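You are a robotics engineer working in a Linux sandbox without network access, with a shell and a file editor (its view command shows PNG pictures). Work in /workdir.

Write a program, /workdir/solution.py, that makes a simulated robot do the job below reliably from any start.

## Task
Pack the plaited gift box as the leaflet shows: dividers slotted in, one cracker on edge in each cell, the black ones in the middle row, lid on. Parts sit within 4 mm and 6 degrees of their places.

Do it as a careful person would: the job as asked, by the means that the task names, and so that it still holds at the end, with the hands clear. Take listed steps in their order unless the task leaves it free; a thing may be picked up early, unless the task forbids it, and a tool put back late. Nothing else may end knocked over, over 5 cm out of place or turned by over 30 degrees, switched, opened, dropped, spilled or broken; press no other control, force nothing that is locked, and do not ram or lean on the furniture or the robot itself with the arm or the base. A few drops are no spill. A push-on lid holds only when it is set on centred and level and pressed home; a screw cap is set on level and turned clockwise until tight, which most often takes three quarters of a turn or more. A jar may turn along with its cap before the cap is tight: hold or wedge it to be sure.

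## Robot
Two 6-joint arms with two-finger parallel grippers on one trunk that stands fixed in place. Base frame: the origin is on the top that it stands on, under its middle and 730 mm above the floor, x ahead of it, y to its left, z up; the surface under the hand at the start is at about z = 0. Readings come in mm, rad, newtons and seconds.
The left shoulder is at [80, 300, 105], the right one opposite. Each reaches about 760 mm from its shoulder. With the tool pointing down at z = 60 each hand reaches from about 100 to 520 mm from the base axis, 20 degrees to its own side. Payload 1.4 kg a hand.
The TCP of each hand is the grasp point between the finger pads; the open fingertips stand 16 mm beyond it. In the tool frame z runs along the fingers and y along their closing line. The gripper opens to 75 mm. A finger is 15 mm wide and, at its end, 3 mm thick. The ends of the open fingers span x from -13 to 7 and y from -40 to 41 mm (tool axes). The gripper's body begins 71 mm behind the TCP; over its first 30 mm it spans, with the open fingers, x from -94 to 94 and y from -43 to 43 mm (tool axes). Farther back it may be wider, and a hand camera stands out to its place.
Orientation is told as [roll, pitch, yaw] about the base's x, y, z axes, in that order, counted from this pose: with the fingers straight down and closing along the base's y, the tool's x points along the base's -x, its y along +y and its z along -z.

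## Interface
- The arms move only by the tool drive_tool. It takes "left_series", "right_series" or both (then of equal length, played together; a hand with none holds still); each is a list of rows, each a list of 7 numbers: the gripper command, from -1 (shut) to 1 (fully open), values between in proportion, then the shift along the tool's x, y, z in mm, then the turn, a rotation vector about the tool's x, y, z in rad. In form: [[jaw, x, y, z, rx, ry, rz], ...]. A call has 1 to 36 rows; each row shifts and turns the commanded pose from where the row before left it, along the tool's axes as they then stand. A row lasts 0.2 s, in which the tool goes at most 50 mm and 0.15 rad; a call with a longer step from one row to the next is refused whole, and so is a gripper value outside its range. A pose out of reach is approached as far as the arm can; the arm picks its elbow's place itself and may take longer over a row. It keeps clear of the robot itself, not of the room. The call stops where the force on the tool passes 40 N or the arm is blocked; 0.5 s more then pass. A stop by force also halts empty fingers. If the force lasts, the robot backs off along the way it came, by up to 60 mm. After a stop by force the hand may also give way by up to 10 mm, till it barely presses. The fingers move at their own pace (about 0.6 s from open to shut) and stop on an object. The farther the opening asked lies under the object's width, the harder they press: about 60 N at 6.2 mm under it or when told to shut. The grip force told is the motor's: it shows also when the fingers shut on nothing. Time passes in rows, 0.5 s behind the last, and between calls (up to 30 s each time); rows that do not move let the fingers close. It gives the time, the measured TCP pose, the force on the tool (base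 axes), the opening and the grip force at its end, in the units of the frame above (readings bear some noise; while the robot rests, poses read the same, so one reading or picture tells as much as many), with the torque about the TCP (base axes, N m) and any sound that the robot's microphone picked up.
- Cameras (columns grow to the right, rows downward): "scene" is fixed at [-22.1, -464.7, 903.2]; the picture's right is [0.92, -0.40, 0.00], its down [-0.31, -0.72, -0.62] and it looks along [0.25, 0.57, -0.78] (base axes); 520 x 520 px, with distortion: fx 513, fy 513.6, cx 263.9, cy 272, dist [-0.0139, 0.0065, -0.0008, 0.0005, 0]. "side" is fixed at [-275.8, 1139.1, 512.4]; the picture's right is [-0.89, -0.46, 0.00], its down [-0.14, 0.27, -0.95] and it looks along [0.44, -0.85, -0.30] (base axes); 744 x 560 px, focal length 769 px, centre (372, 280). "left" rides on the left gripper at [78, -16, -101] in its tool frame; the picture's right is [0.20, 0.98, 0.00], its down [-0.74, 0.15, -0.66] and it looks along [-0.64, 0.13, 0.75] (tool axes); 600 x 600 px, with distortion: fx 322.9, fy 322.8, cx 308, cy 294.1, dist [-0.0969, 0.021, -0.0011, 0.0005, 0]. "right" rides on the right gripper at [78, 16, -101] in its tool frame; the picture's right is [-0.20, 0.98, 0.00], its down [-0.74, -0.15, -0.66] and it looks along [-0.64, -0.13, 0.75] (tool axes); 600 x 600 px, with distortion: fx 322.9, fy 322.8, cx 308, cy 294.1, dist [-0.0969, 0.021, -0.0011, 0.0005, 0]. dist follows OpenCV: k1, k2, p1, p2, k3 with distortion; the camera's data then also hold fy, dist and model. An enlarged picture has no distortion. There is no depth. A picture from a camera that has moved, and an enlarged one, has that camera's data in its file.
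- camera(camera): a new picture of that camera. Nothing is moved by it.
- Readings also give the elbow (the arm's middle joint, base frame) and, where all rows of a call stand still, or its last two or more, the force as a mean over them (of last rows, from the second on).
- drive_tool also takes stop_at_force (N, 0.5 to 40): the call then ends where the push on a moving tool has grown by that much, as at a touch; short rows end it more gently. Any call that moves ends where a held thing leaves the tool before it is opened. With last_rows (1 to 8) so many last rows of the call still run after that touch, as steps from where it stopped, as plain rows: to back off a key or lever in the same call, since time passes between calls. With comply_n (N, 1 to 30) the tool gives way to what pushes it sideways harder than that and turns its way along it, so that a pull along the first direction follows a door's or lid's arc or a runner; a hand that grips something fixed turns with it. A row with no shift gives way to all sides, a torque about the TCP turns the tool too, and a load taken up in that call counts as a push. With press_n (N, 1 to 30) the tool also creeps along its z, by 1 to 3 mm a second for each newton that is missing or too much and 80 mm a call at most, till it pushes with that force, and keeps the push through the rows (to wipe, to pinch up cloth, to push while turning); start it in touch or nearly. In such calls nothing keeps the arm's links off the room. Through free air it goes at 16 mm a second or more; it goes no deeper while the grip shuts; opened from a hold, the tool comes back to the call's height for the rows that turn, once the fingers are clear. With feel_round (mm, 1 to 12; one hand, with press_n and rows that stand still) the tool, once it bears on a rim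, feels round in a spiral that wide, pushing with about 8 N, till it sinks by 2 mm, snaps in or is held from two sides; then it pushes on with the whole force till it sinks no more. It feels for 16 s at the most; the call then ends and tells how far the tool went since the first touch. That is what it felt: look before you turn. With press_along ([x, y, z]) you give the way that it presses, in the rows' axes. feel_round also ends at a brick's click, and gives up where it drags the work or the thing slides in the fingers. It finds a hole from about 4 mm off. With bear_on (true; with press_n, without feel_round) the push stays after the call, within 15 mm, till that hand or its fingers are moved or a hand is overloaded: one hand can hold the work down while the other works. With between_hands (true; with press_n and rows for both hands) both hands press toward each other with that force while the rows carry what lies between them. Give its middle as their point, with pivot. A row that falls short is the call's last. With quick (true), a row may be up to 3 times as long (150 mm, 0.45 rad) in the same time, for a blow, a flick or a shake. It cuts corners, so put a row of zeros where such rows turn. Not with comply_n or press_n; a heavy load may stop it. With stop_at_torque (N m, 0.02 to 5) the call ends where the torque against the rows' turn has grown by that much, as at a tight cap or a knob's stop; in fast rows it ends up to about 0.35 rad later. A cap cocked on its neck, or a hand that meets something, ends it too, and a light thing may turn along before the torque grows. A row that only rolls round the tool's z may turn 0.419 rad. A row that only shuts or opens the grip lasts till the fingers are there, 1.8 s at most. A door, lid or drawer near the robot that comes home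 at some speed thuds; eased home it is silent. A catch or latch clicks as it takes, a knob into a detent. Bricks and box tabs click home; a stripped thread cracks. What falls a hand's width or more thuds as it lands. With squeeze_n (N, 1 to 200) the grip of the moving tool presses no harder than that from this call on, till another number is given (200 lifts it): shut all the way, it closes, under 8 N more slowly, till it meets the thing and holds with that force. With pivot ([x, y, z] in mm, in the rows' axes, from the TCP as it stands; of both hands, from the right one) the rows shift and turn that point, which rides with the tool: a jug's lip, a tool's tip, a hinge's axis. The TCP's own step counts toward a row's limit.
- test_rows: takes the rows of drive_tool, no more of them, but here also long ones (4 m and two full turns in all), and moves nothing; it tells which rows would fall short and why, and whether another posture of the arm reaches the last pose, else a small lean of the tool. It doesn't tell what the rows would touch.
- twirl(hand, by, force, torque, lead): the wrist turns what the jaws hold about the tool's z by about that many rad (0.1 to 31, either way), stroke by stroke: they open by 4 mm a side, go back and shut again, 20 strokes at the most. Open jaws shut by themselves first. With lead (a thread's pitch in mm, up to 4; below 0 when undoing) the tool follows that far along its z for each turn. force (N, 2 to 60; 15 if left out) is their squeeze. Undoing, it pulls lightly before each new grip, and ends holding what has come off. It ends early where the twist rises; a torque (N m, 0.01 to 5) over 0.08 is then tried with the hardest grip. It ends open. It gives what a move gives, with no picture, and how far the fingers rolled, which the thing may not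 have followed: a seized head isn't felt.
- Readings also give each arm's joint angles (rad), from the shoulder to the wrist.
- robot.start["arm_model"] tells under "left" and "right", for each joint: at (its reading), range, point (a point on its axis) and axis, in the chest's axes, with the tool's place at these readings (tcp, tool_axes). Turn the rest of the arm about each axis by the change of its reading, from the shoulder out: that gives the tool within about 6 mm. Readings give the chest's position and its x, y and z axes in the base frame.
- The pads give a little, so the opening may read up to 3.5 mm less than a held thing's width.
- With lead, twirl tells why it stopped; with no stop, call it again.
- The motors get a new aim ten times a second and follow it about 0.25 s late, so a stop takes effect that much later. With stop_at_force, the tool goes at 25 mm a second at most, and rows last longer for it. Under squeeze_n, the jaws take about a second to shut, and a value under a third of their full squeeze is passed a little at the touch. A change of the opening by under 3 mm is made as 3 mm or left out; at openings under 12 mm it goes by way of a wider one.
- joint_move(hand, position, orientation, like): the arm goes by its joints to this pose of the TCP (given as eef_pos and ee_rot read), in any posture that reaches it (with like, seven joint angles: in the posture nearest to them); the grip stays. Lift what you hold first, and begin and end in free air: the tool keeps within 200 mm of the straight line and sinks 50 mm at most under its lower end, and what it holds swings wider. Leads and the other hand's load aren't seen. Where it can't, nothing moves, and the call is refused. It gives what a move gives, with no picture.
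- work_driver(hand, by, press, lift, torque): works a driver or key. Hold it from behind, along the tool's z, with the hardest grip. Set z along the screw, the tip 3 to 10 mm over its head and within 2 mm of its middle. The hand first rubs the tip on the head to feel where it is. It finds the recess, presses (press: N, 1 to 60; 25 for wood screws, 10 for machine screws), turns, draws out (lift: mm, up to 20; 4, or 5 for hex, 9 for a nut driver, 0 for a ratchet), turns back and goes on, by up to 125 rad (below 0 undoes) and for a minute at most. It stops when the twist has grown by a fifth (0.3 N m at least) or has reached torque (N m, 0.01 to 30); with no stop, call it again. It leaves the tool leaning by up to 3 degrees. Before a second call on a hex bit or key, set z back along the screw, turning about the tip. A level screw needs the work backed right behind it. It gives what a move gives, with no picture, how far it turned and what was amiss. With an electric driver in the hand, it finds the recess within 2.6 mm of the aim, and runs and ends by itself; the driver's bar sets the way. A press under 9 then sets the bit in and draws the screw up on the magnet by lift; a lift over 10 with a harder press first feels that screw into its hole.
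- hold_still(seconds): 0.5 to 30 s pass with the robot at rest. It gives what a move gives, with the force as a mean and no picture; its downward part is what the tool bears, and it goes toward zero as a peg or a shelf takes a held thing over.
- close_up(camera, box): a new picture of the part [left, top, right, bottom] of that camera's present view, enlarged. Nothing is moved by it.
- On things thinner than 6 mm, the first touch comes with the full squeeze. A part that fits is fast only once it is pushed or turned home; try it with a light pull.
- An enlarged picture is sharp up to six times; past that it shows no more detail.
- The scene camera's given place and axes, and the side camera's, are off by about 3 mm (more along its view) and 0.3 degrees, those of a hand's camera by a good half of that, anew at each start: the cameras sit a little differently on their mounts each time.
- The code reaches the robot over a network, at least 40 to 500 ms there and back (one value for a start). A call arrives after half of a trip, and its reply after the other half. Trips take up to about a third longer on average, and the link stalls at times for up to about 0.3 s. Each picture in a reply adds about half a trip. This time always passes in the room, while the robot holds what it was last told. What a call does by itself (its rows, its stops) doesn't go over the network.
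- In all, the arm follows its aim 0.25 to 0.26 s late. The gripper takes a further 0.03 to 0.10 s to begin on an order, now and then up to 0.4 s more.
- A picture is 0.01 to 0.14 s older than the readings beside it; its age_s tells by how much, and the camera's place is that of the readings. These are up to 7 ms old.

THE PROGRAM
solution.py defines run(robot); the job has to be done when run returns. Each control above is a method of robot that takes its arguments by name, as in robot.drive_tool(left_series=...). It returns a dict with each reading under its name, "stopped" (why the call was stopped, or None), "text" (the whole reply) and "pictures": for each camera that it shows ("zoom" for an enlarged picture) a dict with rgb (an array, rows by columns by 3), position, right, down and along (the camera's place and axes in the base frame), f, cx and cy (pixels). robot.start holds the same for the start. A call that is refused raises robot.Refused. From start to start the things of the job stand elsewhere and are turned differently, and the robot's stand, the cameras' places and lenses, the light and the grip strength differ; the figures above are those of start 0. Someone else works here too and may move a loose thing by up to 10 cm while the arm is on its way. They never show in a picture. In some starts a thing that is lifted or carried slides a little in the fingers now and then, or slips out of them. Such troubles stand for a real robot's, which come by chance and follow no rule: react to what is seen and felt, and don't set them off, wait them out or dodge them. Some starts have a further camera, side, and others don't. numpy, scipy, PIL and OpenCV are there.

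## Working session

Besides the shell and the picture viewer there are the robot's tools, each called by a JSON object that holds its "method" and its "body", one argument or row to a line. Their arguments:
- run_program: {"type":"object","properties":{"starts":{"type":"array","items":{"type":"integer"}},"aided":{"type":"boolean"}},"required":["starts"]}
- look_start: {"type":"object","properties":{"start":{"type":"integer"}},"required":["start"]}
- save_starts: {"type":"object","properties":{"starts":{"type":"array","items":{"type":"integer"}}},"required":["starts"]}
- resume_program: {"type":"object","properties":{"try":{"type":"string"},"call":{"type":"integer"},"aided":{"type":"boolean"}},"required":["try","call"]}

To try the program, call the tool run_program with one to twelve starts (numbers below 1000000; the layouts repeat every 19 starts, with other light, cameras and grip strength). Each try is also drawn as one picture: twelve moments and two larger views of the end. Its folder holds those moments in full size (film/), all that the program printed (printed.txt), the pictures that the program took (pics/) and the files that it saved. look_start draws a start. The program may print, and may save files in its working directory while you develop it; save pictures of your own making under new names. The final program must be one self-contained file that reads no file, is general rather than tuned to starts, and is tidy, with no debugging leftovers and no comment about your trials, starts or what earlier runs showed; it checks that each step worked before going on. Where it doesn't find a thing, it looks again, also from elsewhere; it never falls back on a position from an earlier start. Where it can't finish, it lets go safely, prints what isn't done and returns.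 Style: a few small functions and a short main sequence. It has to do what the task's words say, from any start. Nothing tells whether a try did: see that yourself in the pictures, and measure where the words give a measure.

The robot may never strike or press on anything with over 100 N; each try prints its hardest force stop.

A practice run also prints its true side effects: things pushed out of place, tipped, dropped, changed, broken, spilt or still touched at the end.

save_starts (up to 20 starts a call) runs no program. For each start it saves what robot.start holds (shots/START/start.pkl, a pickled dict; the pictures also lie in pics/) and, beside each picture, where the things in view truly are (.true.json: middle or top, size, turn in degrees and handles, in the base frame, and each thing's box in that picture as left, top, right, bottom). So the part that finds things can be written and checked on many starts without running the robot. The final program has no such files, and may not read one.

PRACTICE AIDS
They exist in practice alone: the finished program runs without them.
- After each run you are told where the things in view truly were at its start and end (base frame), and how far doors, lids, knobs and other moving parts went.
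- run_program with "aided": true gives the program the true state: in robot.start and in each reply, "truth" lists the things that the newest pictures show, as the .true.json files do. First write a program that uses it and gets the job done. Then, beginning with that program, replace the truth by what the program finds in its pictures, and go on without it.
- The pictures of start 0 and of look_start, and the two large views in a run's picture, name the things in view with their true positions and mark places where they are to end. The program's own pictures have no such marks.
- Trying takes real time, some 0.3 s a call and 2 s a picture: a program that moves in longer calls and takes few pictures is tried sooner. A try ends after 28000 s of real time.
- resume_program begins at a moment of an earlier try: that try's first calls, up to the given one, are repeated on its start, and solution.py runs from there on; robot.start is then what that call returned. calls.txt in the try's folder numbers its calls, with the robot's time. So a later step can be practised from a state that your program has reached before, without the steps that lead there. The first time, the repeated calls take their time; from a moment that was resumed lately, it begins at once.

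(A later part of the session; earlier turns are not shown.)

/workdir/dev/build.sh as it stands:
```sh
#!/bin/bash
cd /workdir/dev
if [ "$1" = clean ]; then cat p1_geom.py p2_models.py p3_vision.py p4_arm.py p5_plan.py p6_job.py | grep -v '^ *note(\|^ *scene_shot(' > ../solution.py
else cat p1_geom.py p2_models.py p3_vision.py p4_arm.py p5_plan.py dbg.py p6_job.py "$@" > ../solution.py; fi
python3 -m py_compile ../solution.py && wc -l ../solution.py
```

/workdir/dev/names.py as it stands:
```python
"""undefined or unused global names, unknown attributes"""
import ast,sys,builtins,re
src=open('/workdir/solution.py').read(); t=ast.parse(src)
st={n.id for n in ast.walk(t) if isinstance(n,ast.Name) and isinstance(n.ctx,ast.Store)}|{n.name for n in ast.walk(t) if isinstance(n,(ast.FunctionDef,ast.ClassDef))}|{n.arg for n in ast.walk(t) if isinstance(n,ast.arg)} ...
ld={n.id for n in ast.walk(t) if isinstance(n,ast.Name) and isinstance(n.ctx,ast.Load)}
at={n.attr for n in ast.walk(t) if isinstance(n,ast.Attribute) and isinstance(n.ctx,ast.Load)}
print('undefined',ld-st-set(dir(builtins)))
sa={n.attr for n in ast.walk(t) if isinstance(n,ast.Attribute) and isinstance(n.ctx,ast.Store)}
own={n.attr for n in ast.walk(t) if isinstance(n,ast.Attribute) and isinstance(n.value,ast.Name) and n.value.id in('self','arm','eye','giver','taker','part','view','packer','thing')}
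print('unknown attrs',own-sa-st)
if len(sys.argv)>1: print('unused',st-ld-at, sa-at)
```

{"method": "run_program", "body": {
  "starts": [480,476,477,478,479,481,482,483,471],
  "aided": true
}}

```text
start 480: the program ran to its end; ended at 425 s after 272 calls; force stops 0; side effects: none; picture: runs/078_start480/film.png
truly, at the start (base frame, mm): plaited lid middle [436.0, -359.0, 36.0], turned -91.0 degrees; long cream divider middle [463.0, 155.0, 27.0], turned -96.0 degrees; long cream divider middle [501.0, 151.0, 27.0], turned -96.0 degrees; short brown divider middle [425.0, 159.0, 27.0], turned -96.0 degrees; black fried cracker middle [162.0, 143.0, 38.0], turned -115.0 degrees; yellow fried cracker middle [212.0, 119.0, 38.0], turned -115.0 degrees; pink fried cracker middle [263.0, 95.0, 38.0], turned -115.0 degrees; pink fried cracker middle [199.0, -292.0, 38.0], turned -95.0 degrees; black fried cracker middle [255.0, -297.0, 38.0], turned -95.0 degrees; yellow fried cracker middle [311.0, -302.0, 38.0], turned -95.0 degrees; clear lid middle [445.0, 340.0, 13.0], turned -90.0 degrees; orange crank wheel middle [308.0, 295.0, 23.0], turned -90.0 degrees; white gear middle [320.0, 390.0, 6.0], turned -90.0 degrees; cooling stand middle [255.0, -297.0, 17.0], turned -95.0 degrees; slotted block middle [463.0, 155.0, 9.0], turned -96.0 degrees; brass bush middle [235.0, 320.0, 5.0], turned -90.0 degrees
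truly, at the end (base frame, mm): plaited lid middle [291.0, -79.0, 78.0], turned 90.0 degrees; long cream divider middle [463.0, 155.0, 27.0], turned -96.0 degrees; long cream divider middle [501.0, 151.0, 27.0], turned -96.0 degrees; short brown divider middle [425.0, 159.0, 27.0], turned -96.0 degrees; black fried cracker middle [162.0, 143.0, 38.0], turned -115.0 degrees; yellow fried cracker middle [212.0, 119.0, 38.0], turned -115.0 degrees; pink fried cracker middle [263.0, 95.0, 38.0], turned -115.0 degrees; pink fried cracker middle [199.0, -292.0, 38.0], turned -95.0 degrees; black fried cracker middle [255.0, -297.0, 38.0], turned -95.0 degrees; yellow fried cracker middle [311.0, -302.0, 38.0], turned -95.0 degrees
forced
L0 L0 L0 L0 L0 L0 Trouble with the lid part: it does not go in.
plain
L1

start 476: the program ran to its end; ended at 173 s after 77 calls; force stops 0; side effects: none; picture: runs/078_start476/film.png
truly, at the start (base frame, mm): plaited lid middle [448.0, -90.0, 36.0], turned -80.0 degrees; long cream divider middle [439.0, 143.0, 27.0], turned -94.0 degrees; long cream divider middle [477.0, 141.0, 27.0], turned -94.0 degrees; short brown divider middle [401.0, 145.0, 27.0], turned -94.0 degrees; black fried cracker middle [176.0, 124.0, 38.0], turned -53.0 degrees; yellow fried cracker middle [221.0, 158.0, 38.0], turned -53.0 degrees; pink fried cracker middle [266.0, 191.0, 38.0], turned -53.0 degrees; pink fried cracker middle [190.0, -185.0, 38.0], turned -116.0 degrees; black fried cracker middle [240.0, -210.0, 38.0], turned -116.0 degrees; yellow fried cracker middle [290.0, -235.0, 38.0], turned -116.0 degrees; orange crank wheel middle [308.0, 345.0, 23.0], turned -90.0 degrees; clear lid middle [445.0, 390.0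, 13.0], turned -90.0 degrees; slotted block middle [439.0, 143.0, 9.0], turned -94.0 degrees; white gear middle [320.0, 440.0, 6.0], turned -90.0 degrees; cooling stand middle [240.0, -210.0, 17.0], turned -116.0 degrees; brass bush middle [235.0, 370.0, 5.0], turned -90.0 degrees
truly, at the end (base frame, mm): plaited lid middle [292.0, -30.0, 78.0], turned -90.0 degrees; long cream divider middle [439.0, 143.0, 27.0], turned -94.0 degrees; long cream divider middle [477.0, 141.0, 27.0], turned -94.0 degrees; short brown divider middle [401.0, 145.0, 27.0], turned -94.0 degrees; black fried cracker middle [176.0, 124.0, 38.0], turned -53.0 degrees; yellow fried cracker middle [221.0, 158.0, 38.0], turned -53.0 degrees; pink fried cracker middle [266.0, 191.0, 38.0], turned -53.0 degrees; pink fried cracker middle [190.0, -185.0, 38.0], turned -116.0 degrees; black fried cracker middle [240.0, -210.0, 38.0], turned -116.0 degrees; yellow fried cracker middle [290.0, -235.0, 38.0], turned -116.0 degrees
plain
L1

start 477: the program ran to its end; ended at 171 s after 73 calls; force stops 0; side effects: none; picture: runs/078_start477/film.png
truly, at the start (base frame, mm): plaited lid middle [457.0, -212.0, 36.0], turned -92.0 degrees; long cream divider middle [461.0, 15.0, 27.0], turned -84.0 degrees; long cream divider middle [499.0, 19.0, 27.0], turned -84.0 degrees; short brown divider middle [423.0, 11.0, 27.0], turned -84.0 degrees; black fried cracker middle [239.0, 162.0, 38.0], turned -104.0 degrees; yellow fried cracker middle [293.0, 148.0, 38.0], turned -104.0 degrees; pink fried cracker middle [348.0, 135.0, 38.0], turned -104.0 degrees; pink fried cracker middle [225.0, -293.0, 38.0], turned -71.0 degrees; black fried cracker middle [278.0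, -276.0, 38.0], turned -71.0 degrees; yellow fried cracker middle [332.0, -258.0, 38.0], turned -71.0 degrees; clear lid middle [445.0, 340.0, 13.0], turned -90.0 degrees; orange crank wheel middle [308.0, 295.0, 23.0], turned -90.0 degrees; white gear middle [320.0, 390.0, 6.0], turned -90.0 degrees; cooling stand middle [278.0, -276.0, 17.0], turned -71.0 degrees; brass bush middle [235.0, 320.0, 5.0], turned -90.0 degrees; cooling stand middle [293.0, 148.0, 17.0], turned -104.0 degrees
truly, at the end (base frame, mm): plaited lid middle [291.0, -81.0, 78.0], turned -90.0 degrees; long cream divider middle [461.0, 15.0, 27.0], turned -84.0 degrees; long cream divider middle [499.0, 19.0, 27.0], turned -84.0 degrees; short brown divider middle [423.0, 11.0, 27.0], turned -84.0 degrees; black fried cracker middle [239.0, 162.0, 38.0], turned -104.0 degrees; yellow fried cracker middle [293.0, 148.0, 38.0], turned -104.0 degrees; pink fried cracker middle [348.0, 135.0, 38.0], turned -104.0 degrees; pink fried cracker middle [225.0, -293.0, 38.0], turned -71.0 degrees; black fried cracker middle [278.0, -276.0, 38.0], turned -71.0 degrees; yellow fried cracker middle [332.0, -258.0, 38.0], turned -71.0 degrees
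plain
L1

start 478: the program ran to its end; ended at 231 s after 143 calls; force stops 0; side effects: none; picture: runs/078_start478/film.png
truly, at the start (base frame, mm): plaited lid middle [450.0, -299.0, 36.0], turned 100.0 degrees; long cream divider middle [464.0, 75.0, 27.0], turned -98.0 degrees; long cream divider middle [501.0, 70.0, 27.0], turned -98.0 degrees; short brown divider middle [426.0, 80.0, 27.0], turned -98.0 degrees; black fried cracker middle [134.0, 79.0, 38.0], turned -60.0 degrees; yellow fried cracker middle [183.0, 106.0, 38.0], turned -60.0 degrees; pink fried cracker middle [231.0, 134.0, 38.0], turned -60.0 degrees; pink fried cracker middle [198.0, -308.0, 38.0], turned -110.0 degrees; black fried cracker middle [251.0, -327.0, 38.0], turned -110.0 degrees; yellow fried cracker middle [304.0, -346.0, 38.0], turned -110.0 degrees; clear lid middle [445.0, 340.0, 13.0], turned -90.0 degrees; orange crank wheel middle [308.0, 295.0, 23.0], turned -90.0 degrees; white gear middle [320.0, 390.0, 6.0], turned -90.0 degrees; cooling stand middle [251.0, -327.0, 17.0], turned -110.0 degrees; brass bush middle [235.0, 320.0, 5.0], turned -90.0 degrees; red rubber pad middle [245.0, 395.0, 5.0], turned -90.0 degrees
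truly, at the end (base frame, mm): plaited lid middle [289.0, -79.0, 78.0], turned -90.0 degrees; long cream divider middle [464.0, 75.0, 27.0], turned -98.0 degrees; long cream divider middle [501.0, 70.0, 27.0], turned -98.0 degrees; short brown divider middle [426.0, 80.0, 27.0], turned -98.0 degrees; black fried cracker middle [134.0, 79.0, 38.0], turned -60.0 degrees; yellow fried cracker middle [183.0, 106.0, 38.0], turned -60.0 degrees; pink fried cracker middle [231.0, 134.0, 38.0], turned -60.0 degrees; pink fried cracker middle [198.0, -308.0, 38.0], turned -110.0 degrees; black fried cracker middle [251.0, -327.0, 38.0], turned -110.0 degrees; yellow fried cracker middle [304.0, -346.0, 38.0], turned -110.0 degrees
forced
L0 L0 L0 L1

start 479: the program ran to its end; ended at 160 s after 73 calls; force stops 0; side effects: none; picture: runs/078_start479/film.png
truly, at the start (base frame, mm): plaited lid middle [468.0, -190.0, 36.0], turned -91.0 degrees; long cream divider middle [449.0, 171.0, 27.0], turned -76.0 degrees; long cream divider middle [486.0, 180.0, 27.0], turned -76.0 degrees; short brown divider middle [412.0, 162.0, 27.0], turned -76.0 degrees; black fried cracker middle [146.0, 217.0, 38.0], turned -103.0 degrees; yellow fried cracker middle [201.0, 205.0, 38.0], turned -103.0 degrees; pink fried cracker middle [256.0, 192.0, 38.0], turned -103.0 degrees; pink fried cracker middle [249.0, -229.0, 38.0], turned -71.0 degrees; black fried cracker middle [302.0, -211.0, 38.0], turned -71.0 degrees; yellow fried cracker middle [355.0, -193.0, 38.0], turned -71.0 degrees; orange crank wheel middle [308.0, 395.0, 23.0], turned -90.0 degrees; cooling stand middle [302.0, -211.0, 17.0], turned -71.0 degrees; slotted block middle [449.0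, 171.0, 9.0], turned -76.0 degrees; clear lid middle [445.0, 440.0, 13.0], turned -90.0 degrees; brass bush middle [235.0, 420.0, 5.0], turned -90.0 degrees; white gear middle [320.0, 490.0, 6.0], turned -90.0 degrees
truly, at the end (base frame, mm): plaited lid middle [290.0, 19.0, 78.0], turned -90.0 degrees; long cream divider middle [449.0, 171.0, 27.0], turned -76.0 degrees; long cream divider middle [486.0, 180.0, 27.0], turned -76.0 degrees; short brown divider middle [412.0, 162.0, 27.0], turned -76.0 degrees; black fried cracker middle [146.0, 217.0, 38.0], turned -103.0 degrees; yellow fried cracker middle [201.0, 205.0, 38.0], turned -103.0 degrees; pink fried cracker middle [256.0, 192.0, 38.0], turned -103.0 degrees; pink fried cracker middle [249.0, -229.0, 38.0], turned -71.0 degrees; black fried cracker middle [302.0, -211.0, 38.0], turned -71.0 degrees; yellow fried cracker middle [355.0, -193.0, 38.0], turned -71.0 degrees
plain
L1

start 481: the program ran to its end; ended at 512 s after 263 calls; force stops 0; side effects: none; picture: runs/078_start481/film.png
truly, at the start (base frame, mm): plaited lid middle [431.0, -603.0, 36.0], turned -64.0 degrees; long cream divider middle [453.0, -160.0, 27.0], turned -121.0 degrees; long cream divider middle [486.0, -179.0, 27.0], turned -121.0 degrees; short brown divider middle [421.0, -140.0, 27.0], turned -121.0 degrees; black fried cracker middle [166.0, -141.0, 38.0], turned -97.0 degrees; yellow fried cracker middle [222.0, -148.0, 38.0], turned -97.0 degrees; pink fried cracker middle [277.0, -155.0, 38.0], turned -97.0 degrees; pink fried cracker middle [165.0, -576.0, 38.0], turned -121.0 degrees; black fried cracker middle [213.0, -605.0, 38.0], turned -121.0 degrees; yellow fried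 cracker middle [261.0, -633.0, 38.0], turned -121.0 degrees; blue gear bridge middle [405.0, 311.0, 19.0], turned -90.0 degrees; spinner base middle [295.0, 311.0, 77.0], turned -90.0 degrees; green axle cap middle [480.0, 240.0, 9.0], turned -90.0 degrees; plaited gift box middle [290.0, -380.0, 32.0], turned -90.0 degrees; small yellow gear middle [485.0, 170.0, 12.0], turned -90.0 degrees; slotted block middle [453.0, -160.0, 9.0], turned -121.0 degrees
truly, at the end (base frame, mm): plaited lid middle [292.0, -381.0, 78.0], turned -90.0 degrees; long cream divider middle [453.0, -160.0, 27.0], turned -121.0 degrees; long cream divider middle [486.0, -179.0, 27.0], turned -121.0 degrees; short brown divider middle [421.0, -140.0, 27.0], turned -121.0 degrees; black fried cracker middle [166.0, -141.0, 38.0], turned -97.0 degrees; yellow fried cracker middle [222.0, -148.0, 38.0], turned -97.0 degrees; pink fried cracker middle [277.0, -155.0, 38.0], turned -97.0 degrees; pink fried cracker middle [165.0, -576.0, 38.0], turned -121.0 degrees; black fried cracker middle [213.0, -605.0, 38.0], turned -121.0 degrees; yellow fried cracker middle [261.0, -633.0, 38.0], turned -121.0 degrees
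forced
L0 L0 L0 L0 L0 L0 Trouble with the lid part: it does not go in.
plain
L1

start 482: the program ran to its end; ended at 176 s after 73 calls; force stops 0; side effects: none; picture: runs/078_start482/film.png
truly, at the start (base frame, mm): plaited lid middle [461.0, -299.0, 36.0], turned -87.0 degrees; long cream divider middle [441.0, 134.0, 27.0], turned -79.0 degrees; long cream divider middle [478.0, 141.0, 27.0], turned -79.0 degrees; short brown divider middle [404.0, 127.0, 27.0], turned -79.0 degrees; black fried cracker middle [182.0, 162.0, 38.0], turned -96.0 degrees; yellow fried cracker middle [237.0, 156.0, 38.0], turned -96.0 degrees; pink fried cracker middle [293.0, 150.0, 38.0], turned -96.0 degrees; pink fried cracker middle [233.0, -325.0, 38.0], turned -57.0 degrees; black fried cracker middle [280.0, -294.0, 38.0], turned -57.0 degrees; yellow fried cracker middle [327.0, -263.0, 38.0], turned -57.0 degrees; clear lid middle [445.0, 340.0, 13.0], turned -90.0 degrees; orange crank wheel middle [308.0, 295.0, 23.0], turned -90.0 degrees; cooling stand middle [280.0, -294.0, 17.0], turned -57.0 degrees; white gear middle [320.0, 390.0, 6.0], turned -90.0 degrees; brass bush middle [235.0, 320.0, 5.0], turned -90.0 degrees; slotted block middle [441.0, 134.0, 9.0], turned -79.0 degrees
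truly, at the end (base frame, mm): plaited lid middle [290.0, -80.0, 78.0], turned 90.0 degrees; long cream divider middle [441.0, 134.0, 27.0], turned -79.0 degrees; long cream divider middle [478.0, 141.0, 27.0], turned -79.0 degrees; short brown divider middle [404.0, 127.0, 27.0], turned -79.0 degrees; black fried cracker middle [182.0, 162.0, 38.0], turned -96.0 degrees; yellow fried cracker middle [237.0, 156.0, 38.0], turned -96.0 degrees; pink fried cracker middle [293.0, 150.0, 38.0], turned -96.0 degrees; pink fried cracker middle [233.0, -325.0, 38.0], turned -57.0 degrees; black fried cracker middle [280.0, -294.0, 38.0], turned -57.0 degrees; yellow fried cracker middle [327.0, -263.0, 38.0], turned -57.0 degrees
plain
L1

start 483: the program ran to its end; ended at 169 s after 75 calls; force stops 0; side effects: none; picture: runs/078_start483/film.png
truly, at the start (base frame, mm): plaited lid middle [446.0, -130.0, 36.0], turned -93.0 degrees; long cream divider middle [449.0, 124.0, 27.0], turned -101.0 degrees; long cream divider middle [486.0, 116.0, 27.0], turned -101.0 degrees; short brown divider middle [411.0, 131.0, 27.0], turned -101.0 degrees; black fried cracker middle [232.0, 200.0, 38.0], turned -122.0 degrees; yellow fried cracker middle [280.0, 170.0, 38.0], turned -122.0 degrees; pink fried cracker middle [327.0, 140.0, 38.0], turned -122.0 degrees; pink fried cracker middle [204.0, -206.0, 38.0], turned -106.0 degrees; black fried cracker middle [258.0, -221.0, 38.0], turned -106.0 degrees; yellow fried cracker middle [312.0, -237.0, 38.0], turned -106.0 degrees; orange crank wheel middle [308.0, 345.0, 23.0], turned -90.0 degrees; clear lid middle [445.0, 390.0, 13.0], turned -90.0 degrees; cooling stand middle [258.0, -221.0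, 17.0], turned -106.0 degrees; white gear middle [320.0, 440.0, 6.0], turned -90.0 degrees; cooling stand middle [280.0, 170.0, 17.0], turned -122.0 degrees; slotted block middle [449.0, 124.0, 9.0], turned -101.0 degrees
truly, at the end (base frame, mm): plaited lid middle [292.0, -31.0, 78.0], turned -90.0 degrees; long cream divider middle [449.0, 124.0, 27.0], turned -101.0 degrees; long cream divider middle [486.0, 116.0, 27.0], turned -101.0 degrees; short brown divider middle [411.0, 131.0, 27.0], turned -101.0 degrees; black fried cracker middle [232.0, 200.0, 38.0], turned -122.0 degrees; yellow fried cracker middle [280.0, 170.0, 38.0], turned -122.0 degrees; pink fried cracker middle [327.0, 140.0, 38.0], turned -122.0 degrees; pink fried cracker middle [204.0, -206.0, 38.0], turned -106.0 degrees; black fried cracker middle [258.0, -221.0, 38.0], turned -106.0 degrees; yellow fried cracker middle [312.0, -237.0, 38.0], turned -106.0 degrees
plain
L1

start 471: the program ran to its end; ended at 193 s after 73 calls; force stops 0; side effects: none; picture: runs/078_start471/film.png
truly, at the start (base frame, mm): plaited lid middle [456.0, -377.0, 36.0], turned 81.0 degrees; long cream divider middle [450.0, -138.0, 27.0], turned -92.0 degrees; long cream divider middle [488.0, -139.0, 27.0], turned -92.0 degrees; short brown divider middle [412.0, -137.0, 27.0], turned -92.0 degrees; black fried cracker middle [239.0, -180.0, 38.0], turned -63.0 degrees; yellow fried cracker middle [289.0, -154.0, 38.0], turned -63.0 degrees; pink fried cracker middle [339.0, -128.0, 38.0], turned -63.0 degrees; pink fried cracker middle [138.0, -570.0, 38.0], turned -119.0 degrees; black fried cracker middle [188.0, -597.0, 38.0], turned -119.0 degrees; yellow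 fried cracker middle [237.0, -624.0, 38.0], turned -119.0 degrees; blue gear bridge middle [405.0, 311.0, 19.0], turned -90.0 degrees; spinner base middle [295.0, 311.0, 77.0], turned -90.0 degrees; green axle cap middle [480.0, 240.0, 9.0], turned -90.0 degrees; plaited gift box middle [290.0, -380.0, 32.0], turned -90.0 degrees; small yellow gear middle [485.0, 170.0, 12.0], turned -90.0 degrees; slotted block middle [450.0, -138.0, 9.0], turned -92.0 degrees
truly, at the end (base frame, mm): plaited lid middle [290.0, -380.0, 78.0], turned 91.0 degrees; long cream divider middle [450.0, -138.0, 27.0], turned -92.0 degrees; long cream divider middle [488.0, -139.0, 27.0], turned -92.0 degrees; short brown divider middle [412.0, -137.0, 27.0], turned -92.0 degrees; black fried cracker middle [239.0, -180.0, 38.0], turned -63.0 degrees; yellow fried cracker middle [289.0, -154.0, 38.0], turned -63.0 degrees; pink fried cracker middle [339.0, -128.0, 38.0], turned -63.0 degrees; pink fried cracker middle [138.0, -570.0, 38.0], turned -119.0 degrees; black fried cracker middle [188.0, -597.0, 38.0], turned -119.0 degrees; yellow fried cracker middle [237.0, -624.0, 38.0], turned -119.0 degrees
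plain
L1
```

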